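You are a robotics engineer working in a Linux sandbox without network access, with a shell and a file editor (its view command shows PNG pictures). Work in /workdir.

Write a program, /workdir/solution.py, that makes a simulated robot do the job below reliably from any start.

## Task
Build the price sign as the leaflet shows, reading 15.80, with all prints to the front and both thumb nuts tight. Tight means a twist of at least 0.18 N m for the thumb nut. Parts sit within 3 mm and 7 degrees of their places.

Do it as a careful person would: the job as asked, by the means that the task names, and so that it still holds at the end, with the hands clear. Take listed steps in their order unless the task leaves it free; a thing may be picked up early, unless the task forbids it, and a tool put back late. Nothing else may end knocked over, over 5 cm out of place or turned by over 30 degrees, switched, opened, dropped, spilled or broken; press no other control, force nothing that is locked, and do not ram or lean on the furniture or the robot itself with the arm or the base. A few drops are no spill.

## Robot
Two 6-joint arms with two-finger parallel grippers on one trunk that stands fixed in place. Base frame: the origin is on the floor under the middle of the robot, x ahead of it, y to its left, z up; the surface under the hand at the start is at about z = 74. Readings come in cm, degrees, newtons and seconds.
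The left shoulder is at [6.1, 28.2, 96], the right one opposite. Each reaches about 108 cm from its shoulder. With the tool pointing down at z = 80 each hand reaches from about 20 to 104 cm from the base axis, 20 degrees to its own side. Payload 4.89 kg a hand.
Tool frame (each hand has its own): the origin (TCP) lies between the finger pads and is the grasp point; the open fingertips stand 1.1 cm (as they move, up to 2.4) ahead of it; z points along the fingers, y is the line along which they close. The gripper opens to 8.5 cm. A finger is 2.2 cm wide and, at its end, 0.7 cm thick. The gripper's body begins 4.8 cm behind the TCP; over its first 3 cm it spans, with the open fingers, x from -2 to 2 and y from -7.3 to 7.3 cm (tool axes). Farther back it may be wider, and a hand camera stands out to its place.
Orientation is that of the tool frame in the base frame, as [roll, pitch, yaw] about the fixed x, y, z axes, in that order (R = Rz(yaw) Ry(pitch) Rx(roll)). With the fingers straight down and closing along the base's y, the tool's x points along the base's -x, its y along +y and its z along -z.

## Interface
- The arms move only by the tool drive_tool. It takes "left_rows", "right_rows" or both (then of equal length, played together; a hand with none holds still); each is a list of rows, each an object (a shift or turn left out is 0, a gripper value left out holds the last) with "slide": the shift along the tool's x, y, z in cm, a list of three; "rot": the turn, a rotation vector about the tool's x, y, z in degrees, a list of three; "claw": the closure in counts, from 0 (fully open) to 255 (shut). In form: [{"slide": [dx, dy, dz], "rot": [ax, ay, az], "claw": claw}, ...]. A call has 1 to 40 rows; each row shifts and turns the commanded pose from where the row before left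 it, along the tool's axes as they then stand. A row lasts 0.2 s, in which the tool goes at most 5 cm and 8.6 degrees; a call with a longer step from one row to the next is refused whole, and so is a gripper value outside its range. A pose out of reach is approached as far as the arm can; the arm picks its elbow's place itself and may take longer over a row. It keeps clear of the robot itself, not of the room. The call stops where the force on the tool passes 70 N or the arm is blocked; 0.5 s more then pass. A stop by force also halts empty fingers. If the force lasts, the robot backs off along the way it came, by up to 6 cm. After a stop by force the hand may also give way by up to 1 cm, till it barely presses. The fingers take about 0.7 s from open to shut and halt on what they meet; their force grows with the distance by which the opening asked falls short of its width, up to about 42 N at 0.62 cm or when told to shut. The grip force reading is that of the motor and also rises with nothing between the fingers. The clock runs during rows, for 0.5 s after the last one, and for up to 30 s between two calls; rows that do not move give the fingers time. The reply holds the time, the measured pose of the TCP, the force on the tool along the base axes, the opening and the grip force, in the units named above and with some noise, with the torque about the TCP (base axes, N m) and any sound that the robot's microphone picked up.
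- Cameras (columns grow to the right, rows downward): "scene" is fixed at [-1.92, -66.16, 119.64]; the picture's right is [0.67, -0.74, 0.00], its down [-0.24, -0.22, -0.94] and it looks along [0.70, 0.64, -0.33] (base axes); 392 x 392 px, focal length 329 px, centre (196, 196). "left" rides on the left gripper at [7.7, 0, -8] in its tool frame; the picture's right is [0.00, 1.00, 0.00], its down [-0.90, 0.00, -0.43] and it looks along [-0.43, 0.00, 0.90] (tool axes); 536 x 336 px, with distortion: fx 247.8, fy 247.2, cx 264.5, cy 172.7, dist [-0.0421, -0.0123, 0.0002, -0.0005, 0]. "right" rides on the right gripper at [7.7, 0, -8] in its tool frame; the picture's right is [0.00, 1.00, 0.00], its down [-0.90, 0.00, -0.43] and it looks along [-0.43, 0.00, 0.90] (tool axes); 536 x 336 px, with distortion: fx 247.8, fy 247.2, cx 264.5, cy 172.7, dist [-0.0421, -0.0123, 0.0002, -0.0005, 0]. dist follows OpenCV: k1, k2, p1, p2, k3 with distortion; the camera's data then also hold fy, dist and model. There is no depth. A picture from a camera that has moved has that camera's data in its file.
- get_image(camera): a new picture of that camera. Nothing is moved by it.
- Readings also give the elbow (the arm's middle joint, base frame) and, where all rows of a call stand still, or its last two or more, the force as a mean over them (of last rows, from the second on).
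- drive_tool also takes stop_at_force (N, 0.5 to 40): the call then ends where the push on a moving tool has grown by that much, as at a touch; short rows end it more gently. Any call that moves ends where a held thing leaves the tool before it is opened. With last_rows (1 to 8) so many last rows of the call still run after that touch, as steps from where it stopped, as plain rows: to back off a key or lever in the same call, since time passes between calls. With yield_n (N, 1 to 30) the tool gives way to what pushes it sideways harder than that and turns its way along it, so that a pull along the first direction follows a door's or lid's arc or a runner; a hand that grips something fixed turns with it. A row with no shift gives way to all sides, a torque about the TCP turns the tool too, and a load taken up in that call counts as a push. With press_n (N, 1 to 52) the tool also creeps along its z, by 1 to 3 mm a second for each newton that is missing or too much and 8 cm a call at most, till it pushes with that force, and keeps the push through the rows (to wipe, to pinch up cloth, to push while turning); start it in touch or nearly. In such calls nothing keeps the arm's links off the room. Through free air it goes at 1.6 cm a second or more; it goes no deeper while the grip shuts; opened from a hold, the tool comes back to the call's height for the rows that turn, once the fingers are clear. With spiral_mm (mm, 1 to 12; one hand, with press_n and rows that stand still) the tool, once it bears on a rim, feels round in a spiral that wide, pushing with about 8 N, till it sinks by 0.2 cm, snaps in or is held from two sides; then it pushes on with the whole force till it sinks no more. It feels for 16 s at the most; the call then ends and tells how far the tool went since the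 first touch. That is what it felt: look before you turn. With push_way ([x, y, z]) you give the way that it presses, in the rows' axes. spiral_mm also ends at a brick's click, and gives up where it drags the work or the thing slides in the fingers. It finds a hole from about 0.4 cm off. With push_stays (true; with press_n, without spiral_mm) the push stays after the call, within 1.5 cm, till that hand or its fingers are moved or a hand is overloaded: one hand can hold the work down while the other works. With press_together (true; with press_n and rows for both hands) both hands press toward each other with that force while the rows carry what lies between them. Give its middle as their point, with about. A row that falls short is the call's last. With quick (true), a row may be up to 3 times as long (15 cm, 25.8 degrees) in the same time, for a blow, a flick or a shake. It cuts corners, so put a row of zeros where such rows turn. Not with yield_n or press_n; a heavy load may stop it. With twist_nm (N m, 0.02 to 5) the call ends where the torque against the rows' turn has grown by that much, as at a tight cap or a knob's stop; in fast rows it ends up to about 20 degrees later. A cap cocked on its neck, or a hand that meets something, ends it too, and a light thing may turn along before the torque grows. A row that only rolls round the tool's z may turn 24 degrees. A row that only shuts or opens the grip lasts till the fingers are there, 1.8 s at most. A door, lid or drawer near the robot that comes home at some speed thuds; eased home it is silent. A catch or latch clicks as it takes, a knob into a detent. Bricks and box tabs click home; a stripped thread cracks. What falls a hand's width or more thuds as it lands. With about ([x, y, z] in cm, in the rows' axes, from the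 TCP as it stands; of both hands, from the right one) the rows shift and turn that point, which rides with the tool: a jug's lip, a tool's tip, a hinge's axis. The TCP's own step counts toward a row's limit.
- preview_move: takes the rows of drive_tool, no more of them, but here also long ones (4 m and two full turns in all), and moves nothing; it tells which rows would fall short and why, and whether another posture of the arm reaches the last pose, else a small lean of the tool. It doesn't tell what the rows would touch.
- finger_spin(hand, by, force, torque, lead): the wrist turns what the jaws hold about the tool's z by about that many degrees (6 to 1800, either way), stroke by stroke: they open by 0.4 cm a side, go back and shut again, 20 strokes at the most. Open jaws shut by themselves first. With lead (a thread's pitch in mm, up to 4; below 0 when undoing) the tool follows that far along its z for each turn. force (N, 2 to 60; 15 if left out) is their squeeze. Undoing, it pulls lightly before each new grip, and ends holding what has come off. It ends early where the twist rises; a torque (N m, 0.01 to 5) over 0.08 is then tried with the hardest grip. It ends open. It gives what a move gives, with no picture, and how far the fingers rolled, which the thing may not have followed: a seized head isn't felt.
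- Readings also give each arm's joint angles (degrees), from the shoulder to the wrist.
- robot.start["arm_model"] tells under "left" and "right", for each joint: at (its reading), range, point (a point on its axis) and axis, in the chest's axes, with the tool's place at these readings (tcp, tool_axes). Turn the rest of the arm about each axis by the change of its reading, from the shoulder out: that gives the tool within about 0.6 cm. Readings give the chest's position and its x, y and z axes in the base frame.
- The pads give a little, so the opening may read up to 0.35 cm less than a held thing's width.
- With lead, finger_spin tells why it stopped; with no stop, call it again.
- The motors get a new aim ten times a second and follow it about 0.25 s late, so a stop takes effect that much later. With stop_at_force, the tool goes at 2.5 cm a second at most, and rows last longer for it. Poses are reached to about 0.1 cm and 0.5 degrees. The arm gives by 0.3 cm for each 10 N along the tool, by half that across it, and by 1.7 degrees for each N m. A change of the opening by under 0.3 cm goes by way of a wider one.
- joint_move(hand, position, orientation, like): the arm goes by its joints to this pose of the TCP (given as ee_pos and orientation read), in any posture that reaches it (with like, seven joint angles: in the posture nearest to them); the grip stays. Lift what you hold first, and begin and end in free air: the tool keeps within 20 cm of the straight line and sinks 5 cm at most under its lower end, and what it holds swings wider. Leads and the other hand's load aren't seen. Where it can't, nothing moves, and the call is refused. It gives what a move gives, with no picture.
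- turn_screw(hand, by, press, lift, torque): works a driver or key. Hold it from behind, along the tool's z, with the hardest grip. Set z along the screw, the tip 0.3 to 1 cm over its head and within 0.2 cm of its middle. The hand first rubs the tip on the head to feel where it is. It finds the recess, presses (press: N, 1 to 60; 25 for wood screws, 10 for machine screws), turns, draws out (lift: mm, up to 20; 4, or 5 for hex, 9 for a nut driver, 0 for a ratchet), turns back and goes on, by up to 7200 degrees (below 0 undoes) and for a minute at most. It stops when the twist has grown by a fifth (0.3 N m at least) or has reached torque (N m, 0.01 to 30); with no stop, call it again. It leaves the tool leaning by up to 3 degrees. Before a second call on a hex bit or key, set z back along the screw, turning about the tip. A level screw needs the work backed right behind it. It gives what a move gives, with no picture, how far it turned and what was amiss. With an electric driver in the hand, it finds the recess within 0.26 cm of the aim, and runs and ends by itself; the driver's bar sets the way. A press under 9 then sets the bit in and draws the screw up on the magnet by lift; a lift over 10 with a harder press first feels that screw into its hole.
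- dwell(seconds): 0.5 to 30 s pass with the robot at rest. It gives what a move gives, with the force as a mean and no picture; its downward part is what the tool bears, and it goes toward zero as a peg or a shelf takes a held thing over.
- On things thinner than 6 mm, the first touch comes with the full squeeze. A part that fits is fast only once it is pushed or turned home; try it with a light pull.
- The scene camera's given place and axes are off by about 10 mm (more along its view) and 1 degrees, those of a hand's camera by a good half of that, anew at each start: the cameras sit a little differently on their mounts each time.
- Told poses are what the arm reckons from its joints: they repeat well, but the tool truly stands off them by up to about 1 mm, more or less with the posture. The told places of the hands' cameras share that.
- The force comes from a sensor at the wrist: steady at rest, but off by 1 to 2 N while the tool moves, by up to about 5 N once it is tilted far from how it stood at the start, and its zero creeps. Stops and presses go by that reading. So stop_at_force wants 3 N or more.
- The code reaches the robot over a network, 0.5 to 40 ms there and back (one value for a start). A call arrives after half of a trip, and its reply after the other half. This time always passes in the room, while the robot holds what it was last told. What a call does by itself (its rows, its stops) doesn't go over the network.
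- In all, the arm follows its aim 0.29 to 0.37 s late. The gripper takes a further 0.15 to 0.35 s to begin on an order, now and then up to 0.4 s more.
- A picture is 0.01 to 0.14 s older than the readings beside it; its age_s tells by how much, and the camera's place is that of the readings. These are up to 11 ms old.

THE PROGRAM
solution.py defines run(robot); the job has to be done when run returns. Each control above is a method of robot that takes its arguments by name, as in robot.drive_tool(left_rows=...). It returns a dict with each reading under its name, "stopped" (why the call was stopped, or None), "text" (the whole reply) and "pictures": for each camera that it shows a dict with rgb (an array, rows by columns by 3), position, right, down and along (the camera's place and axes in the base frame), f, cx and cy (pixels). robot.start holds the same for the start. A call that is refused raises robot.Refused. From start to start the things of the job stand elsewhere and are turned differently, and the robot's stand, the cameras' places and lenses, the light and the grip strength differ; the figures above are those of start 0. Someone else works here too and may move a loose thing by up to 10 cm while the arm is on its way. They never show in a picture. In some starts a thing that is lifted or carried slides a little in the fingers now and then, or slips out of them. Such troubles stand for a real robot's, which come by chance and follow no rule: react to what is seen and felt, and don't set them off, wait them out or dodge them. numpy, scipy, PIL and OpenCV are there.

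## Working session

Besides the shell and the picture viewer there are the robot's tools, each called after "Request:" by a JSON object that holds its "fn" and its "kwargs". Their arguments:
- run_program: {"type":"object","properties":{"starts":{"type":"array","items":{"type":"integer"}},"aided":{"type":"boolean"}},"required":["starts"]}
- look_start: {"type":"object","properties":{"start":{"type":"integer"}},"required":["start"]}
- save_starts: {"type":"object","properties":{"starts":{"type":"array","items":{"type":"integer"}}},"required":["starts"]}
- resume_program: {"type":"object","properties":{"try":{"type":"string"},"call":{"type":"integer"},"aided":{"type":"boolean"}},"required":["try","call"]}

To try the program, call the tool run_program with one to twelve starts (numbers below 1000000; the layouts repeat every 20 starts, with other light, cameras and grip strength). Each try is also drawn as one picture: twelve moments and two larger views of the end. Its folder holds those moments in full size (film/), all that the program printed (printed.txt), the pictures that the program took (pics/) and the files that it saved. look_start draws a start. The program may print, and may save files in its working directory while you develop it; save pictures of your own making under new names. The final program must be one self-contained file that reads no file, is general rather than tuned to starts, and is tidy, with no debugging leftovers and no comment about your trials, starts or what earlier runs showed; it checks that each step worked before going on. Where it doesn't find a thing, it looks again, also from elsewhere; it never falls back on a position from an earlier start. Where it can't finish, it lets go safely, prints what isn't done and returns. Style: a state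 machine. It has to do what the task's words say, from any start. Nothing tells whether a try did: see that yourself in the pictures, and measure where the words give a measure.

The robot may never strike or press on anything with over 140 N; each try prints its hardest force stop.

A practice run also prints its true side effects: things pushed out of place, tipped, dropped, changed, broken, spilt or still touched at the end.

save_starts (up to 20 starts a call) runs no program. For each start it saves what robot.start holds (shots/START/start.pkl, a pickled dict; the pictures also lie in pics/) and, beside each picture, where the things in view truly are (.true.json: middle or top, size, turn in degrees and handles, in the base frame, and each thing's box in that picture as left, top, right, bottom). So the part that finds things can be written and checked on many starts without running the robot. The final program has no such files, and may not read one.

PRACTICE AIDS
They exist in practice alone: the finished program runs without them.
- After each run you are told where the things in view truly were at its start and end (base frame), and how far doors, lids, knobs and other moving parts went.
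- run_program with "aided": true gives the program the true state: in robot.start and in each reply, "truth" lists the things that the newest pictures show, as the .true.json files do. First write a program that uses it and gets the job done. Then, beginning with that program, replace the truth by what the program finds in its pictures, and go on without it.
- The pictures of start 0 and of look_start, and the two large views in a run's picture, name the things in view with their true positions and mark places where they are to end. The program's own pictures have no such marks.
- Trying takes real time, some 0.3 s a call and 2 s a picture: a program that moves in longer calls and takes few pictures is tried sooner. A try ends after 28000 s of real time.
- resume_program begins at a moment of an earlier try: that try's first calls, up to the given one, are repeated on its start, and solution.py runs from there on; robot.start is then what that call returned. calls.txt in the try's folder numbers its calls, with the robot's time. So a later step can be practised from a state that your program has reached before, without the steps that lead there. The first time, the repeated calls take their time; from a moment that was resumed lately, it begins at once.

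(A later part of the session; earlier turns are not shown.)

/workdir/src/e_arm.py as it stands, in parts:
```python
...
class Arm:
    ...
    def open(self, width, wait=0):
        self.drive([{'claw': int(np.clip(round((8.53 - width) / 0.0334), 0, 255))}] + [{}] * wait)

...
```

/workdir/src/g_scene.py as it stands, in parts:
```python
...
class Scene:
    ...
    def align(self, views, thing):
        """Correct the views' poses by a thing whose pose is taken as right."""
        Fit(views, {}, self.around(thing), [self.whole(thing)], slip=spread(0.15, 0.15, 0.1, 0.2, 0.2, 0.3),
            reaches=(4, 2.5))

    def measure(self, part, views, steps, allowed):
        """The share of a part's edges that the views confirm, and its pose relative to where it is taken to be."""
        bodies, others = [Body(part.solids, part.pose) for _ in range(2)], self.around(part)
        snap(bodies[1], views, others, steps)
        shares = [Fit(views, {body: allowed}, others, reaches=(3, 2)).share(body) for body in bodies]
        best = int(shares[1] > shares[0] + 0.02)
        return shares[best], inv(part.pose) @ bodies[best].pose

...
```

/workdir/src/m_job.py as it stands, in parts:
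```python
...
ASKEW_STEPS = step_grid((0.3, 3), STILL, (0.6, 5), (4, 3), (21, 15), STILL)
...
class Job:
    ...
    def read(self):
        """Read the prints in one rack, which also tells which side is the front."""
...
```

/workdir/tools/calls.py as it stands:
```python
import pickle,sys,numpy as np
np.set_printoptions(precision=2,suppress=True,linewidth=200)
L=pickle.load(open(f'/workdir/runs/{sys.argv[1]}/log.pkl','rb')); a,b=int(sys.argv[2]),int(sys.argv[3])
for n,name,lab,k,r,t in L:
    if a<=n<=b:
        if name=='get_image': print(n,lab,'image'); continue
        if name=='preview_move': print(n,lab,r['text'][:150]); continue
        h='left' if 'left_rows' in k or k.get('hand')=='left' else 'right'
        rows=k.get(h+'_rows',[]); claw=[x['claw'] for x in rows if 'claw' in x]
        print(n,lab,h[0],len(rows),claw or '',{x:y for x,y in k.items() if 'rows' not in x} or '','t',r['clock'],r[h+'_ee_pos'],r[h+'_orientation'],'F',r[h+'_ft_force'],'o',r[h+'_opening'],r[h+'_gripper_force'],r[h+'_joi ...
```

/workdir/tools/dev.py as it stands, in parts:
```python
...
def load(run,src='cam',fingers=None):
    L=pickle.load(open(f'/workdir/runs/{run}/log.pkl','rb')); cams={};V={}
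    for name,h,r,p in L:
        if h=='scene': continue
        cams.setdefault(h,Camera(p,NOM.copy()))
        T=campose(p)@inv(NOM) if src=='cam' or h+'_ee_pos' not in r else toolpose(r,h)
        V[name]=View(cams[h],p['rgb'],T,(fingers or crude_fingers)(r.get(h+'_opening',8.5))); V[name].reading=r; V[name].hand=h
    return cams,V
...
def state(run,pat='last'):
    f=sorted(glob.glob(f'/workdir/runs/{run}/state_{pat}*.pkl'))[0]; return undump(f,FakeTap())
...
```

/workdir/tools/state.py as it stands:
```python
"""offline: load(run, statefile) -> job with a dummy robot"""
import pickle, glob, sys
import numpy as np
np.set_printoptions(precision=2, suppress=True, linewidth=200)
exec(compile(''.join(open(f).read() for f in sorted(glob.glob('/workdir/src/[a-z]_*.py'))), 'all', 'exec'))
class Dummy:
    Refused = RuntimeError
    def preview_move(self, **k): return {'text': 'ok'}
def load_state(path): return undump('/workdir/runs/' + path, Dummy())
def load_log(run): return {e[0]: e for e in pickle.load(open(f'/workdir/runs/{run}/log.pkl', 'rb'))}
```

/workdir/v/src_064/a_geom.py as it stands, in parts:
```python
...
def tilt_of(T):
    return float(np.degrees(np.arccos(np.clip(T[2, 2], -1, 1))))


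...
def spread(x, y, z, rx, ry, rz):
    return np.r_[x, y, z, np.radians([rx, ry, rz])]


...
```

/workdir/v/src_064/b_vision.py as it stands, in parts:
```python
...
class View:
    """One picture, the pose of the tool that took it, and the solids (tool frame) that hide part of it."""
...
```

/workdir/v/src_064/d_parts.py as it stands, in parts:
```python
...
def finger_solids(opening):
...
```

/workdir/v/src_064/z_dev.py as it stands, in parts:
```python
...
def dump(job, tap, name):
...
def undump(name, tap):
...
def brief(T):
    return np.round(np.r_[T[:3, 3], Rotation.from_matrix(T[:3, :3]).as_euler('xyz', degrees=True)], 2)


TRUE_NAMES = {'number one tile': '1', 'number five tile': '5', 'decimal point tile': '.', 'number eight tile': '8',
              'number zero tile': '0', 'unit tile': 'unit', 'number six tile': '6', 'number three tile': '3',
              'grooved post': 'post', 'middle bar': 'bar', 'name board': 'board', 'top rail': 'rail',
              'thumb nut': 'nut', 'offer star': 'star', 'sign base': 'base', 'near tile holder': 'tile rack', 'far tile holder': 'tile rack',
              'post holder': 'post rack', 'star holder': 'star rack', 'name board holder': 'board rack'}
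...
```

```bash
cd /workdir; python tools/calls.py 070_start186 1165 1200 j 2>&1 | cut -c1-260 | head -60
```

```text
1165 approach nut r 8   t 1699.5 [56.39, -16.63, 79.56] [-179.9, 0.1, -129.4] F [1.1, -1.0, -0.5] o 4.91 0.0 [13.0, 27.3, 0.0, 112.6, 140.1, 90.0, -37.6] 
1166 approach nut image
1167 grasp nut r 1 [137]  t 1700.8 [56.39, -16.62, 79.56] [-179.9, 0.1, -129.5] F [0.9, -1.1, -0.2] o 3.93 0.0 [13.0, 27.3, 0.0, 112.6, 140.1, 90.0, -37.5] 
1168 grasp nut r 2  {'stop_at_force': 8} t 1702.1 [56.41, -16.61, 78.13] [-179.9, 0.1, -129.5] F [0.9, -1.0, -0.3] o 3.93 0.1 [13.0, 29.0, 0.0, 112.9, 142.1, 90.0, -37.5] 
1169 grasp nut r 6  {'stop_at_force': 8} t 1704.0 [56.41, -16.6, 76.66] [-179.9, 0.1, -129.5] F [0.9, -0.5, 0.2] o 3.93 0.1 [13.0, 30.7, 0.0, 113.2, 144.1, 90.0, -37.5] 
1170 grasp nut r 1   t 1704.9 [56.51, -16.66, 76.66] [-179.9, 0.1, -129.5] F [0.6, -0.1, -0.9] o 3.93 0.1 [13.0, 30.8, 0.0, 113.1, 144.1, 90.0, -37.6] 
1171 grasp nut r 1 [255]  t 1706.3 [56.5, -16.66, 76.66] [-179.9, 0.1, -129.5] F [0.8, -0.5, -1.0] o 2.52 35.1 [13.0, 30.8, 0.0, 113.1, 144.1, 90.0, -37.6] 
1172 grasp nut r 6  {'stop_at_force': 12} t 1708.2 [56.5, -16.64, 79.64] [-179.9, 0.1, -129.5] F [1.5, 0.0, -0.4] o 2.52 35.3 [13.0, 27.4, 0.0, 112.4, 139.9, 90.0, -37.6] 
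1173 grasp nut image
1174 carry nut every row is in reach
1175 carry nut r 18 [133]  t 1712.9 [60.64, 13.92, 104.69] [-179.8, 0.2, -86.8] F [0.4, -0.9, -0.5] o 4.11 0.1 [35.8, 40.7, 0.0, 48.3, 89.3, 90.0, -57.5] 
1176 recover nut r 1  {'stop_at_force': 30} t 1713.8 [60.63, 13.93, 105.2] [-179.8, 0.3, -86.8] F [0.7, -0.7, -0.2] o 4.11 0.1 [35.8, 40.7, 0.0, 47.7, 88.7, 89.9, -57.4] 
1177 recover nut r 1  {'stop_at_force': 30} t 1714.8 [60.62, 13.94, 106.01] [-179.8, 0.3, -86.8] F [1.3, -0.8, -0.3] o 4.11 0.0 [35.8, 40.7, 0.0, 46.5, 87.5, 89.9, -57.4] 
1178 recover nut r 1 [1]  t 1716.5 [60.62, 13.93, 106.02] [-179.8, 0.3, -86.8] F [1.8, -0.6, -0.4] o 8.43 0.1 [35.8, 40.7, 0.0, 46.5, 87.5, 89.9, -57.4] 
1179 recover nut every row is in reach
1180 recover nut r 14   t 1720.0 [54.09, 5.01, 101.99] [180.0, -0.1, 170.1] F [2.0, 0.0, -0.5] o 8.43 0.0 [32.8, 24.5, 0.0, 77.9, 102.4, 89.9, 42.7] 
1181 recover nut image
1182 recover nut every row is in reach
1183 recover nut r 7   t 1722.2 [61.62, 22.1, 102.16] [179.7, -3.1, -169.5] F [1.4, -1.1, 0.3] o 8.43 0.0 [39.5, 59.8, 0.0, 16.2, 73.5, 88.3, 28.9] 
1184 recover nut image
1185 examine nut r 1 [1]  t 1725.6 [61.64, 22.09, 102.16] [179.7, -3.1, -169.5] F [1.5, -0.9, 0.3] o 8.43 0.1 [39.4, 59.8, 0.0, 16.3, 73.5, 88.2, 29.0] 
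1186 examine nut right hand would fall short: row 1 (row 1: joint 3 at its end (1 is at the shoulder); short by 0.6 cm and 0.0 degrees; another posture of the arm reac
1187 examine nut right hand would fall short: row 1 (row 1: joint 3 at its end (1 is at the shoulder); short by 0.6 cm and 0.0 degrees; another posture of the arm reac
1188 examine nut right hand would fall short: row 1 (row 1: joint 3 at its end (1 is at the shoulder); short by 0.6 cm and 0.0 degrees; another posture of the arm reac
1189 withdraw nut r 1 [0]  t 1756.9 [61.64, 22.09, 102.16] [179.7, -3.1, -169.5] F [1.7, -0.8, -0.7] o 8.43 0.1 [39.4, 59.8, 0.0, 16.3, 73.5, 88.2, 29.0] 
1190 withdraw nut r 8  {'stop_at_force': 15} t 1761.9 [55.14, 14.51, 106.09] [179.7, -3.1, -169.6] F [1.7, -0.2, -0.4] o 8.43 0.0 [38.1, 36.8, 0.0, 52.2, 86.4, 88.3, 27.7] 
1191 withdraw nut r 6  {'stop_at_force': 15} t 1765.8 [55.11, 14.51, 113.98] [179.7, -3.1, -169.6] F [1.0, -0.7, -0.5] o 8.43 0.0 [38.1, 38.8, 0.0, 37.2, 73.4, 88.3, 27.7] 
1192 recover nut r 1  {'stop_at_force': 30} t 1766.8 [55.1, 14.52, 114.55] [179.7, -3.1, -169.6] F [1.0, -0.8, -0.7] o 8.43 0.0 [38.1, 39.1, 0.0, 35.8, 72.3, 88.3, 27.7] 
1193 recover nut r 1  {'stop_at_force': 30} t 1767.7 [55.1, 14.52, 114.56] [179.7, -3.1, -169.6] F [1.0, -0.5, -0.5] o 8.43 0.1 [38.1, 39.1, 0.0, 35.7, 72.2, 88.3, 27.7] 
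1194 recover nut r 1 [1]  t 1768.5 [55.1, 14.52, 114.57] [179.7, -3.1, -169.6] F [1.4, -0.7, -0.9] o 8.43 0.1 [38.1, 39.1, 0.0, 35.7, 72.2, 88.3, 27.7] 
1195 recover nut every row is in reach
1196 recover nut r 6   t 1770.5 [54.13, 5.05, 102.04] [-180.0, -0.1, 170.2] F [0.7, -0.5, 0.1] o 8.43 0.0 [32.8, 24.6, 0.0, 77.8, 102.3, 90.0, 42.7] 
1197 recover nut image
1198 recover nut every row is in reach
1199 recover nut r 7   t 1772.7 [61.6, 22.07, 102.14] [-180.0, -3.2, -169.7] F [1.7, -1.7, -0.6] o 8.43 0.0 [39.5, 60.2, 0.0, 15.6, 72.9, 88.4, 29.2] 
1200 recover nut image
```

```bash
cd /workdir; python - <<'E'
import glob,re
rows=[]
for f in sorted(glob.glob('runs/0[4-7]*/notes.txt')):
    for l in open(f):
        if l.strip().startswith('inspect') and '[' in l:
            m=re.findall(r'\[([^\]]*)\]',l)
            try:
                a=[float(x) for x in m[0].split()]
            except Exception: continue
            sh=float(l.split('[')[0].split()[-1])
            import math
            t=math.hypot(a[3],a[4])
            if t>3.3 or sh<0.35: print(f.split('/')[1], l.strip()[:170])
E
grep -n "def measure" -A22 src/g_scene.py; grep -n "def error" -A16 src/z_dev.py
```

```text
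044_start221 inspect 1 0.83 [-0.35 -0.03  0.54 -0.11 20.28 -0.  ] err 0.85 -0.04 0.30 yaw 0.1 tilt 20
044_start221 inspect 5 0.3 [ 0.07 -0.02 -0.08  1.14  1.4  -0.08] err 0.75 -0.10 0.30 yaw 0.1 tilt 15
044_start221 inspect . 0.45 [-0.31 -0.01  0.13 -0.16 12.17  0.02] err 0.45 -0.09 0.10 yaw 0.1 tilt 8
044_start221 inspect 5 0.56 [ 0.    0.02  0.65  2.25 14.51  0.36] err 0.82 -0.10 0.30 yaw 0.0 tilt 15
049_start236 inspect 1 0.8 [-0.1  -0.02 -0.12  5.2  -0.62 -0.06] err -0.20 -0.36 0.00 yaw 0.3 tilt 7
051_start238 inspect 5 0.74 [-0.15  0.01  0.06 -5.56  0.81  0.03] err -0.09 0.26 0.00 yaw -0.4 tilt 7
051_start238 inspect 5 0.68 [-0.09  0.02  0.05 -5.62  0.15 -0.17] err -0.08 0.31 0.00 yaw -0.4 tilt 7
051_start241 inspect 1 0.89 [-0.1  -0.02  0.09 -5.81  0.94  0.5 ] err 0.03 0.27 0.00 yaw 0.2 tilt 7
051_start241 inspect 1 0.83 [-0.1   0.01  0.1  -5.48  0.91  0.05] err 0.02 0.34 0.00 yaw 0.2 tilt 7
051_start241 inspect 1 0.86 [-0.11  0.    0.05 -6.24  1.16  0.47] err 0.05 0.30 0.00 yaw 0.3 tilt 7
053_start236 inspect 1 0.86 [-0.04 -0.03 -0.09  5.48 -1.26 -0.25] err -0.20 -0.36 0.00 yaw 0.3 tilt 7
056_start238 inspect 5 0.68 [-0.05  0.01 -0.   -6.01 -0.28 -0.17] err 0.03 0.32 0.00 yaw -0.4 tilt 7
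059_start246 inspect 8 0.66 [-0.39  0.03 -0.47 -3.34  1.72  0.21] err 0.02 0.05 0.00 yaw 0.7 tilt 0
059_start247 inspect 8 0.59 [-0.28  0.02 -0.46 -3.37  1.37  0.11] err 0.07 0.04 0.00 yaw -0.4 tilt 0
059_start247 inspect 8 0.69 [ 0.35  0.04 -0.65 -4.6  -0.58 -0.18] err 0.05 0.05 0.00 yaw -0.3 tilt 0
059_start247 inspect 0 0.82 [-0.32  0.01  0.53  3.73  0.3   0.08] err 0.05 0.03 0.00 yaw -0.3 tilt 0
059_start247 inspect 0 0.77 [-0.3   0.    0.53  3.56  0.13 -0.04] err 0.02 -0.06 0.00 yaw -0.4 tilt 0
059_start248 inspect 8 0.71 [ 0.34  0.03 -0.61 -3.91 -0.64 -0.19] err -0.04 -0.05 0.00 yaw -0.1 tilt 0
059_start249 inspect 0 0.66 [-0.22  0.04 -0.46 -3.13  1.42  0.39] err 0.02 -0.04 0.00 yaw -0.4 tilt 0
059_start251 inspect 8 0.7 [-0.39  0.   -0.49 -3.14  2.1  -0.05] err -0.04 -0.03 0.00 yaw 0.1 tilt 0
059_start251 inspect 0 0.62 [-0.32  0.02 -0.44 -3.28  1.86  0.08] err -0.04 0.04 0.00 yaw 0.2 tilt 0
059_start252 inspect 1 0.89 [-0.27 -0.02  0.52 -0.2  19.42  0.07] err 0.83 0.02 0.30 yaw 0.1 tilt 19
059_start252 inspect 5 0.85 [-0.01  0.02  0.64  2.43 14.57  0.33] err 0.73 -0.12 0.30 yaw 0.1 tilt 15
059_start252 inspect . 0.41 [-0.3   0.02  0.59  3.26 14.53  0.54] err 0.35 -0.06 0.10 yaw 0.1 tilt 9
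064_start282 inspect 8 0.56 [-0.22  0.    0.15 -5.08  1.86  0.48] err -0.07 0.28 0.00 yaw -0.1 tilt 7
064_start282 inspect 0 0.66 [-0.33  0.03 -0.48 -3.12  1.61  0.3 ] err -0.11 -0.03 0.00 yaw -0.1 tilt 0
064_start283 inspect 8 0.63 [-0.3   0.04 -0.6  -4.42  0.36  0.31] err 0.01 0.04 0.00 yaw 0.1 tilt 0
064_start284 inspect 8 0.73 [-0.13 -0.02  0.03  5.89  0.84 -0.35] err -0.00 -0.40 0.00 yaw -0.1 tilt 7
064_start286 inspect 0 0.69 [-0.33  0.03 -0.48 -3.06  1.88  0.17] err -0.07 -0.03 0.00 yaw -0.2 tilt 0
068_start228 inspect 1 0.83 [-0.02 -0.04 -0.13  5.15 -0.89 -0.32] err -0.02 -0.32 0.00 yaw -0.4 tilt 7
068_start228 inspect 8 0.72 [-0.35  0.05 -0.6  -4.4   0.54  0.26] err -0.08 0.06 0.00 yaw -0.4 tilt 0
068_start228 inspect 1 0.82 [-0.11 -0.03  0.04 -6.36  1.16  0.37] err 0.01 0.27 0.00 yaw -0.4 tilt 7
068_start294 inspect 0 0.71 [-0.22  0.06 -0.54 -3.65  1.74  0.22] err -0.04 -0.07 0.00 yaw -0.3 tilt 0
068_start295 inspect 1 0.72 [ 0.02 -0.04 -0.13  5.09 -0.77 -0.14] err -0.04 -0.38 0.00 yaw 0.0 tilt 7
068_start295 inspect 5 0.47 [-0.12  0.02 -0.4   3.86  0.42  0.21] err -0.08 -0.31 0.00 yaw 0.0 tilt 7
069_start295 inspect 1 0.8 [ 0.07 -0.05 -0.07  5.53 -0.95 -0.46] err -0.05 -0.33 0.00 yaw 0.1 tilt 7
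069_start295 inspect 5 0.83 [-0.14 -0.02 -0.19  5.02  0.33  0.06] err -0.11 -0.36 0.00 yaw 0.1 tilt 7
070_start182 inspect 1 0.78 [ 0.04 -0.05 -0.07  5.5  -0.85 -0.39] err 0.12 -0.41 0.00 yaw -0.2 tilt 7
070_start186 inspect 8 0.66 [-0.31  0.03 -0.61 -4.05  0.67  0.11] err -0.07 -0.07 0.00 yaw -0.3 tilt 0
070_start186 inspect 8 0.61 [-0.34  0.03 -0.55 -4.27  1.31  0.23] err -0.02 0.03 0.00 yaw -0.2 tilt 0
070_start186 inspect 8 0.63 [-0.34  0.02 -0.53 -3.92  1.38  0.25] err 0.09 0.03 0.00 yaw -0.3 tilt 0
070_start186 inspect 8 0.65 [-0.31  0.04 -0.6  -4.36  0.77  0.29] err -0.01 0.02 0.00 yaw -0.4 tilt 0
146:    def measure(self, part, views, steps, allowed):
147-        """The share of a part's edges that the views confirm, and its pose relative to where it is taken to be."""
148-        bodies, others = [Body(part.solids, part.pose) for _ in range(2)], self.around(part)
149-        snap(bodies[1], views, others, steps)
150-        shares = [Fit(views, {body: allowed}, others, reaches=(3, 2)).share(body) for body in bodies]
151-        best = int(shares[1] > shares[0] + 0.02)
152-        return shares[best], inv(part.pose) @ bodies[best].pose
153-
154-    def post_lean(self, post, views):
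155-        """How far a post's top stands off its place, along the sign."""
156-        miss = self.measure(post, views, step_grid(STILL, STILL, STILL, STILL, (2.5, 11), STILL),
157-                            spread(0.05, 0.05, 0.05, 0.3, 1.5, 2))[1]
158-        return apply(miss, (0, 0, STUD_HEIGHT))[0] * (post.pose[:3, 0] @ post.carrier.pose[:3, 0])
159-
160-    def square_up(self, part):
161-        """If a flat part has come to stand in a slot, bring its pose in line with that and give the slot's holder.
162-        Gripped askew, it would take the holder along."""
163-        for holder in [t for t in self.things if t.kind in SLOTS]:
164-            (length, floor), local = SLOTS[holder.kind], inv(holder.pose) @ part.pose
165-            x, y, z = apply(inv(holder.pose), part.middle)
166-            across = local[:3, 1] * np.sign(local[1, 1])
167-            if abs(x) < length / 2 and abs(y) < 0.6 and across[1] > 0.98 \
168-                    and lowest_point(part.solids, local) < floor + 0.8:
101:def error(job, thing):
102-    r = truth_of(job, thing)
103-    return 'err ?' if r is None else f'err {r[1][0]:.2f} {r[1][1]:.2f} {r[1][2]:.2f} yaw {r[2]:.1f} tilt {r[0]["tilt"]}'
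104-
105-
106-def look(job, where):
107-    if job.robot.seen and LOOK:
108-        job.arm.look(); check(job, where)
109-
110-
111-LOOK = True
112-
113-
114-def check(job, where):
115-    """compare all with the truth"""
116-    held = job.part if job.arm.load is not None else None
117-    for thing in job.scene.things + ([held] if held else []):
```

```bash
cd /workdir; head -5 runs/057_start260/calls.txt | cut -c1-300; python tools/calls.py 064_start281 60 64 j | cut -c1-250; for r in runs/064_start28* runs/070_start*; do python tools/calls.py $(basename $r) 0 3000 j 2>/dev/null | python -c "
import sys,re
lo=[]
for l in sys.stdin:
    m=re.findall(r'\[([^\]]*)\]',l)
    if m:
        v=m[-1].split(',')
        if len(v)==7 and float(v[3])<24: lo.append((l.split()[0],l.split()[1],float(v[3])))
print('$r',len(lo),lo[:8])
"; done
```

```text
1 0.0 s get_image
2 0.1 s get_image
3 0.1 s preview_move
4 3.2 s drive_tool
5 3.2 s preview_move
60 read  every row is in reach
61 read  l 16   t 75.5 [31.02, 37.99, 111.95] [-179.8, 0.3, 179.9] F [0.2, 0.4, 0.3] o 8.52 0.2 [-23.1, -39.7, 0.0, 118.8, 79.3, 89.7, -23.2] 
62 read  every row is in reach
63 read  r 13   t 78.8 [65.11, -33.31, 92.2] [-180.0, 22.0, 171.1] F [0.5, -0.1, 1.0] o 8.52 0.1 [-3.8, 14.9, 0.0, 117.0, 153.7, 91.9, 4.7] 
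64 read  image
runs/064_start281 2 [('46', 'calibrate', 23.6), ('1152', 'hand_over', 21.4)]
runs/064_start282 0 []
runs/064_start283 0 []
runs/064_start284 0 []
runs/064_start285 1 [('32', 'calibrate', 16.0)]
runs/064_start286 8 [('934', 'part_hands', 15.3), ('937', 'part_hands', 2.3), ('940', 'part_hands', 1.1), ('943', 'part_hands', 1.1), ('946', 'part_hands', 1.1), ('949', 'part_hands', 1.1), ('952', 'part_hands', 4.6), ('955', 'give_up', 3.7)]
runs/064_start287 3 [('384', 'recover', 21.5), ('453', 'recover', 21.7), ('522', 'recover', 21.9)]
runs/064_start288 15 [('46', 'calibrate', 23.0), ('754', 'examine', 20.2), ('756', 'examine', 20.3), ('907', 'examine', 16.5), ('910', 'examine', 19.1), ('912', 'withdraw', 19.1), ('913', 'withdraw', 19.1), ('914', 'recover', 16.9)]
runs/070_start180 12 [('485', 'recover', 19.3), ('487', 'examine', 19.2), ('631', 'examine', 16.9), ('634', 'examine', 14.9), ('636', 'examine', 14.9), ('700', 'examine', 17.7), ('703', 'examine', 14.9), ('705', 'examine', 14.9)]
runs/070_start182 4 [('538', 'recover', 19.3), ('540', 'examine', 19.3), ('579', 'recover', 20.3), ('709', 'recover', 19.9)]
runs/070_start183 0 []
runs/070_start184 0 []
runs/070_start186 40 [('688', 'examine', 20.2), ('1183', 'recover', 16.2), ('1185', 'examine', 16.3), ('1189', 'withdraw', 16.3), ('1199', 'recover', 15.6), ('1201', 'examine', 15.6), ('1205', 'withdraw', 15.6), ('1215', 'recover', 15.4)]
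runs/070_start196 1 [('907', 'part_hands', 17.3)]
runs/070_start198 0 []
runs/070_start199 2 [('752', 'recover', 22.4), ('754', 'examine', 22.5)]
```

```bash
cd /workdir; grep -n "def step_grid" -A10 src/*.py; grep -n "def snap" -A25 src/c_fit.py; sed -n 1,100p src/z_dev.py; sed -n 117,159p src/z_dev.py; ls runs/070_start186/*inspect* runs/068*/*inspect* 2>&1 | head
```

```text
src/c_fit.py:194:def step_grid(*reaches_and_counts):
src/c_fit.py-195-    """All steps on a grid, given as (reach, count) for each of the six freedoms."""
src/c_fit.py-196-    ticks = [np.linspace(-reach, reach, count) for reach, count in reaches_and_counts]
src/c_fit.py-197-    return np.stack(np.meshgrid(*ticks), -1).reshape(-1, 6) * spread(1, 1, 1, 1, 1, 1)
177:def snap(body, views, others, steps):
178-    """Give the body that one of the small steps (six-vectors) after which the views show most of its edges."""
179-    votes = -1e-3 * np.abs(steps).sum(1)
180-    for view in views:
181-        e = Edges(view, body, others, 5.0)
182-        if len(e.points):
183-            at, across = e.project()
184-            T = inv(view.pose) @ body.pose
185-            moves = [view.camera.pixels(apply(T @ step_frame(1e-3 * unit), e.points)) - at for unit in np.eye(6)]
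186-            spots = np.round(at + np.tensordot(steps, np.array(moves) * 1e3, 1)).astype(int)
187-            spots = np.clip(spots, 0, view.camera.size - 1)
188-            wanted = (across[:, :, None] * e.contrast[:, None, :]).reshape(-1, 6).astype(np.float32)
189-            rise = np.einsum('snk,nk->sn', view.gradient[spots[..., 1], spots[..., 0]], wanted)
190-            votes += np.clip((rise - 1.5) / 7, 0, 1).sum(1)
191-    body.pose = body.pose @ step_frame(steps[votes.argmax()])
192-
193-
194-def step_grid(*reaches_and_counts):
195-    """All steps on a grid, given as (reach, count) for each of the six freedoms."""
196-    ticks = [np.linspace(-reach, reach, count) for reach, count in reaches_and_counts]
197-    return np.stack(np.meshgrid(*ticks), -1).reshape(-1, 6) * spread(1, 1, 1, 1, 1, 1)


# ======================= development harness (never part of the final program)
import pickle, time, traceback, os


class Tap:
    def __init__(self, robot, calls=0):
        self._r, self.calls, self.log, self.start = robot, calls, [], robot.start
        self.Refused, self.truth, self.clock, self.label = robot.Refused, {}, 0.0, ''
        self.note(robot.start)

    def note(self, reply):
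        for t in reply.get('truth') or []:
            if isinstance(t, dict):
                self.truth.setdefault(t['name'], [])
        seen = {}
        tr = reply.get('truth')
        if isinstance(tr, dict):
            tr = tr.get('things', [])
        for t in tr or []:
            seen.setdefault(t['name'], []).append(t)
        self.seen = seen or getattr(self, 'seen', {})
        self.clock = reply.get('clock', self.clock)

    def __getattr__(self, name):
        def call(**k):
            self.calls += 1
            t = time.time()
            r = getattr(self._r, name)(**k)
            self.note(r)
            extra = [x for x in r['text'].split('\n') if not x.startswith(('hardest', 'stops so', 'left', 'right', 'chest', 'clock', 'stopped', 'taken', 'fingers', 'strokes'))]
            if name == 'preview_move':
                if 'short' in r['text']: note('PREVIEW', r['text'][:160])
            elif extra and name != 'get_image': note('HEARD', self.calls, extra); print('HEARD', self.calls, self.label, extra)
            self.log.append((self.calls, name, self.label, k, {a: b for a, b in r.items() if a != 'pictures'}, time.time() - t))
            return r
        return call


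def dump(job, tap, name):
    class P(pickle.Pickler):
        def persistent_id(self, o):
            if o is tap: return 'robot'
            if isinstance(o, type) and globals().get(o.__name__) is o and o.__module__ == Tap.__module__: return o.__name__
            if isinstance(o, np.ndarray) and o.ndim == 3 and o.shape[0] == 336: return 'image'
    with open(name, 'wb') as f: P(f).dump(job)


def undump(name, tap):
    class U(pickle.Unpickler):
        def persistent_load(self, p):
            return tap if p == 'robot' else np.zeros((336, 536, 3), np.float32) if p == 'image' else globals()[p]
    with open(name, 'rb') as f: job = U(f).load()
    if 'fitted' not in job.__dict__:
        n = job.__dict__.pop('step'); job.refits = 0; job.fitted, job.shaken, job.refound = {}, bool(job.part and job.part.astray), None
        for k, (name, x) in enumerate(STEPS[:n]):
            job.fitted[k] = min([t for t in job.scene.things if t.name == name and t.placed], key=lambda t: np.linalg.norm(t.pose[:3, 3] - apply(job.base.pose, (x, 0, 0))))
    job.__dict__.setdefault('barred', [])
    return job


NOTES = None


def note(*words):
    print('   ', *[np.round(w, 2) if isinstance(w, (float, np.ndarray)) else (w[0], round(w[1], 2)) if isinstance(w, tuple) and len(w) == 2 else w for w in words], flush=True, file=NOTES)


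def brief(T):
    return np.round(np.r_[T[:3, 3], Rotation.from_matrix(T[:3, :3]).as_euler('xyz', degrees=True)], 2)


TRUE_NAMES = {'number one tile': '1', 'number five tile': '5', 'decimal point tile': '.', 'number eight tile': '8',
              'number zero tile': '0', 'unit tile': 'unit', 'number six tile': '6', 'number three tile': '3',
              'grooved post': 'post', 'middle bar': 'bar', 'name board': 'board', 'top rail': 'rail',
              'thumb nut': 'nut', 'offer star': 'star', 'sign base': 'base', 'near tile holder': 'tile rack', 'far tile holder': 'tile rack',
              'post holder': 'post rack', 'star holder': 'star rack', 'name board holder': 'board rack'}
TRUE_HEIGHT = {'post': 18.4, 'bar': 1.4, 'board': 7.2, 'rail': 2.6, 'nut': 1.6, 'star': 8.8, 'base': 4.4, 'tile': 7.0, 'post rack': 3.0}


def true_pose(t):
    return planar(t['centre'][0], t['centre'][1], t['foot_top_z'][0], t['yaw'])


def where(job, thing):
    return job.arm.pose @ job.arm.load.pose if thing not in job.scene.things and job.arm.load is not None else thing.pose


def truth_of(job, thing):
    T = where(job, thing)
    c = apply(T, (0, 0, TRUE_HEIGHT.get(thing.kind, 2.0) / 2))
    found = [t for n, ts in job.robot.seen.items() if TRUE_NAMES.get(n) == thing.name for t in ts]
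    if not found: return None
    t = min(found, key=lambda t: np.linalg.norm(np.array(t['centre']) - c))
    twins = [o for o in job.scene.things if o.name == thing.name and o is not thing]
    if any(np.linalg.norm(o.pose[:2, 3] - t['centre'][:2]) < 1.5 for o in twins): return None
    return t, (np.array(t['centre']) - c) @ T[:3, :3], 0 if thing.kind == 'nut' else wrap(t['yaw'] - yaw_of(T), 180 if thing.kind in ('bar', 'rail') or 'rack' in thing.kind else 360)


    for thing in job.scene.things + ([held] if held else []):
        r = truth_of(job, thing)
        if r is None or thing.astray: continue
        t, d, dy = r
        odd = np.linalg.norm(d) > (0.24 if thing is held else 0.35 if thing.placed else 0.7) or abs(dy) > 4 or t['tilt'] > (1 if thing is held else 4)
        key = np.round(d * 3).tolist() if thing is held else t['centre']
        if odd and getattr(thing, 'told', None) != key:
            thing.told = key
            line = f'EVENT {job.robot.calls} {job.robot.label} {where}: {thing.name} {"held" if thing is held else ""} {error(job, thing)} {t["foot_top_z"]} open {job.arm.opening}'
            note(line); print(line)


def traced(job, oriented):
    t = truth_of(job, job.part)
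    line = f'TRACED {job.robot.calls} {job.part.name} at {np.round(job.part.middle, 1)} tilt {tilt_of(job.part.pose):.0f} {oriented}'
    if t: line += f' err {np.round(np.array(t[0]["centre"]) - job.part.middle, 2)} tilt {t[0]["tilt"]}'
    note(line); print(line)


def run(robot):
    np.set_printoptions(precision=2, suppress=True, linewidth=200)
    global NOTES
    NOTES = open('notes.txt', 'w')
    t0 = time.time()
    if RESUME:
        tap = Tap(robot, int(RESUME.split('_')[-1][:-4]))
        job = undump('/workdir/runs/' + RESUME, tap)
    else:
        tap = Tap(robot)
        job = Job(tap)
    try:
        while job.state != 'end':
            tap.label = f'{job.state} {getattr(job.part, "name", "")}'
            dump(job, tap, f'state_{job.state}_{tap.calls}.pkl') if job.state in DUMP else None
            print(f'[{tap.calls}] {tap.clock:.0f}s {tap.label}', flush=True, file=NOTES)
            if STOP and STOP(job): break
            job.advance()
    except Exception:
        traceback.print_exc(file=NOTES); NOTES.flush(); print('CRASH', tap.label, traceback.format_exc().strip().split('\n')[-1])
    job.report()
    pickle.dump(tap.log, open('log.pkl', 'wb'))
    dump(job, tap, f'state_last_{tap.calls}.pkl')
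    print('step', job.step, 'calls', tap.calls, 'pictures', sum(l[1] == 'get_image' for l in tap.log), 'real', round(time.time() - t0), 'own', round(time.time() - t0 - sum(l[-1] for l in tap.log)), 'clock', tap.clock)
ls: cannot access 'runs/070_start186/*inspect*': No such file or directory
ls: cannot access 'runs/068*/*inspect*': No such file or directory
```

```bash
cd /workdir; cat tools/falls.py; ls runs/070_start186/pics | head -5; grep -n "class View" -A22 src/b_vision.py; grep -n "inspect" runs/070_start186/notes.txt | head -20; ls -d runs/0[4-7]*/ | wc -l; df -h . | tail -1
```

```text
"""offline samples of fallen parts from drops runs: falls(prefixes) -> name, job, wide, close, truth"""
exec(open('/workdir/tools/state.py').read())
from PIL import Image
import os, time
NOTES = open('/dev/null', 'w')
def falls(*prefixes):
    for run in sorted(r for p in prefixes for r in glob.glob(f'/workdir/runs/{p}*')):
        if not os.path.exists(run + '/log.pkl'): continue
        log = pickle.load(open(run + '/log.pkl', 'rb'))
        pics = sorted((f for f in glob.glob(run + '/pics/*.png') if not os.path.basename(f).startswith('000')), key=lambda f: int(os.path.basename(f).split('_')[0]))
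        images = [e for e in log if e[1] == 'get_image']
        if len(pics) != len(images): print('mismatch', run, len(pics), len(images)); continue
        file = {e[0]: f for e, f in zip(images, pics)}
        states = sorted(int(f.split('_')[-1][:-4]) for f in glob.glob(run + '/state_examine_*.pkl'))
        byn = {e[0]: e for e in log}
        def view(job, n):
            side = byn[n][3]['camera']; arm = job.arms[side]
            k = max(m for m in byn if m < n and byn[m][1] == 'drive_tool'); arm.read(byn[k][4])
            return View(arm.camera, np.array(Image.open(file[n]).convert('RGB')), arm.pose, finger_solids(arm.opening))
        for n in states:
            job = undump(f'{run}/state_examine_{n}.pkl', Dummy())
            if not job.leads: continue
            close, m = [], n + 1
            while m in byn and byn[m][2].startswith('examine') and len(close) < 3 and (m == n + 1 or m - 1 not in states):
                if m in file: close.append(m)
                m += 1
            wide, m = [], n
            while m in byn and byn[m][2].startswith('recover'):
                if m in file: wide.insert(0, m)
                m -= 1
            ts = []
            for m in close + wide:
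                tr = byn[m][4].get('truth'); tr = tr.get('things', []) if isinstance(tr, dict) else tr or []
                ts += [t for t in tr if TRUE_NAMES.get(t['name']) == job.part.name]
            twins = [o for o in job.scene.things if o.name == job.part.name]
            ts = [t for t in ts if not any(np.linalg.norm(o.pose[:2, 3] - t['centre'][:2]) < 1.5 for o in twins)]
            if ts: yield f'{os.path.basename(run)}:{n}', job, [view(job, m) for m in wide], [view(job, m) for m in close], ts[0]
000_left.json
000_left.png
000_right.json
000_right.png
000_scene.json
148:class View:
149-    """One picture, the pose of the tool that took it, and the solids (tool frame) that hide part of it."""
150-
151-    def __init__(self, camera, rgb, tool, masks):
152-        self.camera, self.tool, self.masks = camera, tool, masks
153-        self.rgb = np.asarray(rgb, np.float32) * camera.gain
154-        self.slip = np.eye(4)
155-
156-    @property
157-    def pose(self):
158-        return self.tool @ self.slip @ self.camera.mount
159-
160-    @cached_property
161-    def gradient(self):
162-        smooth = cv2.GaussianBlur(self.rgb, (0, 0), 0.9)
163-        return np.concatenate([np.gradient(smooth, axis=1), np.gradient(smooth, axis=0)], -1)
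164-
165-    def pixels(self, points):
166-        return self.camera.pixels(apply(inv(self.pose), points))
167-
168-    def rays(self, pixels):
169-        return self.camera.rays(pixels) @ self.pose[:3, :3].T
170-
117:[233] 343s inspect 
118:    inspect 1 0.85 [-0.18 -0.   -0.05 -0.39  0.78  0.22] err -0.08 -0.05 0.00 yaw -0.3 tilt 0
119:    inspect 5 0.56 [-0.07  0.   -0.03 -0.28  0.54 -0.22] err -0.04 -0.05 0.00 yaw -0.3 tilt 0
120:    inspect . 0.54 [ 0.08 -0.01 -0.01  0.12 -0.71 -0.07] err -0.10 -0.00 0.00 yaw -0.3 tilt 0
121:    inspect 8 0.66 [-0.31  0.03 -0.61 -4.05  0.67  0.11] err -0.07 -0.07 0.00 yaw -0.3 tilt 0
122:    inspect 0 0.72 [-0.01 -0.04  0.06  0.33  0.57 -0.21] err -0.03 -0.07 0.00 yaw -0.3 tilt 0
123:    inspect unit 0.86 [-0.04  0.01 -0.02 -0.24  0.5   0.17] err -0.06 0.09 0.00 yaw -0.3 tilt 0
139:[266] 387s inspect 
140:    inspect 1 0.85 [-0.16  0.01 -0.08 -0.48  0.52 -0.04] err -0.04 -0.06 0.00 yaw -0.2 tilt 0
141:    inspect 5 0.68 [-0.06 -0.   -0.01 -0.01  0.55  0.09] err 0.00 -0.06 0.00 yaw -0.2 tilt 0
142:    inspect . 0.47 [ 0.07 -0.01  0.    0.27 -0.77 -0.15] err -0.06 -0.01 0.00 yaw -0.2 tilt 0
143:    inspect 0 0.74 [ 0.04 -0.07  0.04  0.03  0.17 -0.08] err 0.01 -0.06 0.00 yaw -0.2 tilt 0
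144:    inspect unit 0.91 [ 0.01 -0.   -0.04 -0.4   0.1   0.08] err -0.02 0.10 0.00 yaw -0.2 tilt 0
145:    inspect 8 0.61 [-0.34  0.03 -0.55 -4.27  1.31  0.23] err -0.02 0.03 0.00 yaw -0.2 tilt 0
161:[302] 434s inspect 
162:    inspect 1 0.72 [-0.19  0.   -0.06 -0.28  0.92  0.26] err -0.03 -0.05 0.00 yaw -0.3 tilt 0
163:    inspect 5 0.57 [-0.   -0.   -0.02 -0.19 -0.05 -0.23] err 0.02 -0.04 0.00 yaw -0.3 tilt 0
164:    inspect . 0.52 [ 0.09 -0.01 -0.    0.21 -1.02 -0.09] err -0.04 0.01 0.00 yaw -0.3 tilt 0
165:    inspect 0 0.73 [ 0.07 -0.06  0.08  0.36 -0.08 -0.28] err 0.03 -0.05 0.00 yaw -0.3 tilt 0
166:    inspect unit 0.88 [-0.03  0.01 -0.03 -0.22  0.46  0.14] err -0.01 0.11 0.00 yaw -0.3 tilt 0
107
/dev/vda        252G   14G   68G  17% /
```

```bash
cd /workdir; cat > tools/t_inspect.py <<'E'
"""offline: the inspect state with all steps and with only those that don't sink"""
exec(open('/workdir/tools/state.py').read())
from PIL import Image
import os, time
NOTES = open('/dev/null', 'w')
UP = ASKEW_STEPS[ASKEW_STEPS[:, 2] >= -1e-9]
out = []
for run in sorted(r for p in sys.argv[1:] for r in glob.glob(f'/workdir/runs/{p}*')):
    if not os.path.exists(run + '/log.pkl'): continue
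    log = pickle.load(open(run + '/log.pkl', 'rb'))
    pics = sorted((f for f in glob.glob(run + '/pics/*.png') if not os.path.basename(f).startswith('000')), key=lambda f: int(os.path.basename(f).split('_')[0]))
    images = [e for e in log if e[1] == 'get_image']
    if len(pics) != len(images): print('mismatch', run); continue
    file = {e[0]: f for e, f in zip(images, pics)}
    byn = {e[0]: e for e in log}
    starts = [n for n in byn if byn[n][2].startswith('inspect') and n - 1 in byn and not byn[n - 1][2].startswith('inspect')]
    for n in starts:
        st = f'{run}/state_choose_{n - 1}.pkl'
        if not os.path.exists(st): continue
        job = undump(st, Dummy())
        views, m, seen = [], n, {}
        while m in byn and byn[m][2].startswith('inspect'):
            if m in file:
                arm = job.arms[byn[m][3]['camera']]
                arm.read(byn[max(k for k in byn if k < m and byn[k][1] == 'drive_tool')][4])
                views.append(View(arm.camera, np.array(Image.open(file[m]).convert('RGB')), arm.pose, finger_solids(arm.opening)))
                tr = byn[m][4].get('truth'); tr = tr.get('things', []) if isinstance(tr, dict) else tr or []
                for t in tr: seen[TRUE_NAMES.get(t['name'])] = t
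            m += 1
        if len(views) < 2: continue
        job.scene.align(views, job.base)
        for step, part in job.fitted.items():
            if part.kind != 'tile' or part.name not in seen: continue
            res = [job.scene.measure(part, views, S, spread(0.3, 0.1, 0.3, 2, 4, 1)) for S in (ASKEW_STEPS, UP)]
            tilt = seen[part.name]['tilt']
            out.append((os.path.basename(run), n, part.name, tilt, [(s, brief(M), tilt_of(M)) for s, M in res]))
            if tilt > 1 or max(tilt_of(M) for s, M in res) > 2.5:
                print(os.path.basename(run), n, part.name, 'true', tilt, *[f'| {s:.2f} z {M[2,3]:.2f} tilt {tilt_of(M):.1f}' for s, M in res], flush=True)
print(len(out))
pickle.dump(out, open(f'/tmp/insp_{sys.argv[1]}.pkl', 'wb'))
E
(timeout 400 python tools/t_inspect.py 070 068 051 > /tmp/i1.txt 2>&1 & timeout 400 python tools/t_inspect.py 059 064 049 > /tmp/i2.txt 2>&1; wait); cat /tmp/i1.txt /tmp/i2.txt
```

```text
051_start238 349 5 true 7 | 0.74 z 0.06 tilt 5.6 | 0.74 z 0.06 tilt 5.6
051_start238 443 5 true 7 | 0.68 z 0.05 tilt 5.6 | 0.68 z 0.05 tilt 5.6
051_start241 405 1 true 7 | 0.89 z 0.09 tilt 5.9 | 0.89 z 0.09 tilt 5.9
051_start241 613 1 true 7 | 0.83 z 0.10 tilt 5.6 | 0.83 z 0.10 tilt 5.6
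051_start241 680 1 true 7 | 0.86 z 0.05 tilt 6.3 | 0.86 z 0.05 tilt 6.3
068_start228 238 1 true 7 | 0.83 z -0.13 tilt 5.2 | 0.76 z -0.04 tilt 5.8
068_start228 529 8 true 0 | 0.72 z -0.60 tilt 4.4 | 0.56 z -0.02 tilt 0.6
068_start228 826 1 true 7 | 0.82 z 0.04 tilt 6.5 | 0.82 z 0.04 tilt 6.5
068_start293 444 0 true 0 | 0.73 z -0.51 tilt 3.2 | 0.68 z -0.02 tilt 0.0
068_start294 768 0 true 0 | 0.71 z -0.54 tilt 4.0 | 0.61 z -0.01 tilt 0.5
068_start295 600 1 true 7 | 0.72 z -0.13 tilt 5.1 | 0.72 z -0.07 tilt 5.5
068_start295 600 5 true 7 | 0.47 z -0.40 tilt 3.9 | 0.44 z -0.02 tilt 6.0
068_start295 600 8 true 21 | 0.76 z 0.00 tilt 1.4 | 0.76 z 0.00 tilt 1.4
070_start180 522 8 true 0 | 0.53 z 0.31 tilt 3.0 | 0.53 z 0.31 tilt 3.0
070_start182 225 1 true 7 | 0.78 z -0.07 tilt 5.6 | 0.64 z 0.00 tilt 6.0
070_start183 289 8 true 0 | 0.78 z 0.09 tilt 2.8 | 0.78 z 0.09 tilt 2.8
070_start186 234 8 true 0 | 0.66 z -0.61 tilt 4.1 | 0.59 z 0.14 tilt 1.3
070_start186 267 8 true 0 | 0.61 z -0.55 tilt 4.5 | 0.59 z 0.08 tilt 1.6
070_start186 303 8 true 0 | 0.63 z -0.53 tilt 4.2 | 0.54 z 0.05 tilt 1.2
070_start186 337 8 true 0 | 0.65 z -0.60 tilt 4.4 | 0.51 z 0.03 tilt 0.4
070_start199 520 8 true 0 | 0.64 z -0.48 tilt 3.2 | 0.64 z 0.06 tilt 1.6
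287
049_start236 380 1 true 7 | 0.80 z -0.12 tilt 5.2 | 0.82 z -0.04 tilt 5.7
059_start246 238 8 true 0 | 0.66 z -0.47 tilt 3.8 | 0.63 z 0.07 tilt 0.6
059_start246 370 8 true 0 | 0.56 z 0.33 tilt 2.8 | 0.56 z 0.33 tilt 2.8
059_start246 370 0 true 0 | 0.83 z 0.41 tilt 2.9 | 0.83 z 0.41 tilt 2.9
059_start247 397 5 true 0 | 0.57 z -0.02 tilt 0.2 | 0.63 z 0.18 tilt 2.6
059_start247 397 8 true 0 | 0.59 z -0.46 tilt 3.6 | 0.63 z -0.33 tilt 2.3
059_start247 531 8 true 0 | 0.69 z -0.65 tilt 4.6 | 0.54 z 0.05 tilt 0.5
059_start247 531 0 true 0 | 0.82 z 0.53 tilt 3.7 | 0.82 z 0.53 tilt 3.7
059_start247 673 0 true 0 | 0.77 z 0.53 tilt 3.6 | 0.77 z 0.53 tilt 3.6
059_start248 327 8 true 0 | 0.71 z -0.61 tilt 4.0 | 0.62 z 0.09 tilt 0.8
059_start249 368 0 true 0 | 0.66 z -0.46 tilt 3.4 | 0.60 z -0.00 tilt 0.2
059_start251 542 8 true 0 | 0.70 z -0.49 tilt 3.8 | 0.55 z 0.06 tilt 3.1
059_start251 643 0 true 0 | 0.62 z -0.44 tilt 3.8 | 0.75 z 0.52 tilt 4.0
059_start252 621 1 true 19 | 0.89 z 0.52 tilt 19.4 | 0.89 z 0.52 tilt 19.4
059_start252 621 5 true 15 | 0.73 z 0.85 tilt 16.2 | 0.73 z 0.85 tilt 16.2
059_start252 621 . true 9 | 0.59 z 0.64 tilt 8.4 | 0.59 z 0.64 tilt 8.4
059_start252 621 8 true 2 | 0.72 z 0.13 tilt 2.3 | 0.72 z 0.13 tilt 2.3
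059_start252 715 8 true 2 | 0.82 z 0.06 tilt 1.9 | 0.82 z 0.06 tilt 1.9
064_start281 707 . true 0 | 0.54 z 0.03 tilt 1.4 | 0.59 z 0.28 tilt 3.1
064_start282 972 8 true 7 | 0.56 z 0.15 tilt 5.4 | 0.56 z 0.15 tilt 5.4
064_start282 972 0 true 0 | 0.66 z -0.48 tilt 3.5 | 0.68 z -0.07 tilt 0.3
064_start283 239 8 true 0 | 0.63 z -0.60 tilt 4.4 | 0.55 z 0.01 tilt 0.1
064_start284 317 8 true 7 | 0.73 z 0.03 tilt 5.9 | 0.73 z 0.03 tilt 5.9
064_start284 554 . true 0 | 0.65 z 0.34 tilt 3.2 | 0.65 z 0.34 tilt 3.2
064_start286 269 0 true 0 | 0.69 z -0.48 tilt 3.6 | 0.64 z -0.18 tilt 0.8
262
```

```bash
cd /workdir; grep -n "inspect\|SETBACK\|TRACED\|EVENT" runs/068_start295/notes.txt | cut -c1-200 | head -60
```

```text
49:    TRACED 100 1 at [44.1 31.5 74.4] tilt 90 True err [-0.05 -0.05 -0.  ] tilt 90
63:    TRACED 129 1 at [53.1 36.  74.4] tilt 90 True err [-0.    0.03 -0.  ] tilt 90
77:    TRACED 161 1 at [ 56.1 -21.   77.5] tilt 0 True err [-0.    0.08  0.  ] tilt 0
92:[189] 288s inspect 
93:    inspect 1 0.77 [-0.05 -0.    0.01 -0.05  0.47  0.08] err 0.02 -0.04 0.00 yaw -0.0 tilt 0
104:    EVENT 214 carry 5 carried: 5 held err 0.01 0.01 -0.33 yaw -1.0 tilt 2 [85.8, 92.9] open 0.92
134:    TRACED 261 . at [40.5 15.1 74.8] tilt 90 True err [-0.01  0.11  0.02] tilt 90
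140:    EVENT 269 rescue . lifted: bar  err -4.87 -7.37 0.00 yaw 0.9 tilt 0 [74.0, 75.4] open 0.88
149:    TRACED 290 . at [44.  18.  77.5] tilt 0 True err [-0.03  0.01  0.  ] tilt 0
164:[315] 477s inspect 
165:    inspect 1 0.86 [-0.04 -0.02  0.01 -0.2   0.65  0.55] err 0.04 -0.04 0.00 yaw 0.0 tilt 0
166:    inspect 5 0.76 [-0.13 -0.01  0.01 -0.05  0.38 -0.01] err -0.11 -0.05 0.00 yaw 0.0 tilt 0
167:    inspect . 0.76 [-0.06  0.01  0.01  0.15  0.45  0.04] err -0.07 -0.06 0.00 yaw 0.0 tilt 0
203:    SETBACK examine the 8 was not found
245:    SETBACK examine the 8 was not found
290:    SETBACK examine the 8 was not found
333:    TRACED 572 8 at [41.9 41.7 78.2] tilt 1 True err [ 15.16 -26.05   0.68] tilt 21
337:    EVENT 576 approach 8 above: 1  err -0.02 -0.43 0.00 yaw 0.0 tilt 7 [75.6, 82.6] open 3.12
338:    EVENT 576 approach 8 above: 5  err -0.06 -0.37 0.00 yaw 0.0 tilt 7 [75.6, 82.6] open 3.12
343:    EVENT 584 grasp 8 lifted: 6  err -0.00 -0.08 3.04 yaw -0.3 tilt 0 [77.8, 84.8] open 0.88
344:    EVENT 584 grasp 8 lifted: 8 held err 18.69 23.79 -2.16 yaw 30.7 tilt 21 [75.5, 82.4] open 0.88
347:    EVENT 587 carry 8 carried: 6  err 26.45 27.03 11.74 yaw 30.7 tilt 1 [86.5, 93.5] open 0.88
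348:    EVENT 587 carry 8 carried: 8 held err -8.49 1.35 -10.88 yaw 0.0 tilt 21 [75.5, 82.4] open 0.88
352:    EVENT 592 insert 8 inserted: 6  err 26.48 26.94 0.84 yaw 30.7 tilt 0 [75.6, 82.6] open 0.88
353:    EVENT 592 insert 8 inserted: 8 held err -8.37 1.34 -0.10 yaw -0.1 tilt 21 [75.5, 82.4] open 0.88
355:    EVENT 599 verify 8 verify: 8  err -8.45 1.32 -0.20 yaw 0.0 tilt 21 [75.5, 82.4] open 2.2
358:[599] 858s inspect 
359:    inspect 1 0.72 [ 0.02 -0.04 -0.13  5.09 -0.77 -0.14] err -0.04 -0.38 0.00 yaw 0.0 tilt 7
360:    inspect 5 0.47 [-0.12  0.02 -0.4   3.86  0.42  0.21] err -0.08 -0.31 0.00 yaw 0.0 tilt 7
361:    inspect . 0.74 [-0.09  0.02  0.02  0.18  0.52  0.05] err -0.10 -0.00 0.00 yaw 0.0 tilt 0
362:    inspect 8 0.76 [-0.13 -0.01  0.   -0.    1.44  0.57] err -8.45 1.32 -0.20 yaw 0.0 tilt 21
369:    SETBACK grasp the fingers did not close on the 1
375:    EVENT 626 approach 1 above: 8  err -8.45 1.24 0.00 yaw 2.0 tilt 0 [75.6, 82.6] open 3.2
378:    SETBACK grasp the fingers did not close on the 1
384:    EVENT 640 approach 1 above: 8  err -8.58 1.29 0.00 yaw 2.0 tilt 0 [75.6, 82.6] open 3.2
387:    SETBACK grasp the fingers did not close on the 1
393:    EVENT 653 approach 1 above: 8  err -8.63 1.30 0.00 yaw 2.1 tilt 0 [75.6, 82.6] open 3.2
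396:    SETBACK grasp the fingers did not close on the 1
402:    EVENT 668 approach 1 above: 8  err -8.86 1.20 0.00 yaw 2.0 tilt 0 [75.6, 82.6] open 3.2
405:    SETBACK grasp the fingers did not close on the 1
411:    EVENT 683 approach 1 above: 8  err -8.98 1.23 0.00 yaw 1.0 tilt 0 [75.6, 82.6] open 3.24
414:    SETBACK grasp the fingers did not close on the 1
420:    EVENT 697 approach 1 above: 8  err -9.06 1.26 0.00 yaw 2.1 tilt 0 [75.6, 82.6] open 3.24
423:    SETBACK grasp the fingers did not close on the 1
431:    SETBACK grasp the fingers did not close on the 1
437:    EVENT 728 approach 1 above: 8  err -9.18 1.25 0.00 yaw 1.1 tilt 0 [75.6, 82.6] open 3.2
440:    SETBACK grasp the fingers did not close on the 1
446:    EVENT 743 approach 1 above: 5  err -0.08 -0.47 0.00 yaw -0.1 tilt 7 [75.6, 82.6] open 3.12
447:    EVENT 743 approach 1 above: 8  err -9.24 1.29 0.00 yaw -0.1 tilt 0 [75.6, 82.6] open 3.12
450:    SETBACK grasp the fingers did not close on the 1
456:    EVENT 757 approach 1 above: 8  err -9.37 1.20 0.00 yaw -0.1 tilt 0 [75.6, 82.6] open 3.12
459:    SETBACK grasp the fingers did not close on the 1
465:    EVENT 773 approach 1 above: 8  err -9.49 1.22 0.00 yaw 0.1 tilt 0 [75.6, 82.6] open 3.12
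468:    SETBACK grasp the fingers did not close on the 1
476:    SETBACK grasp the fingers did not close on the 1
```

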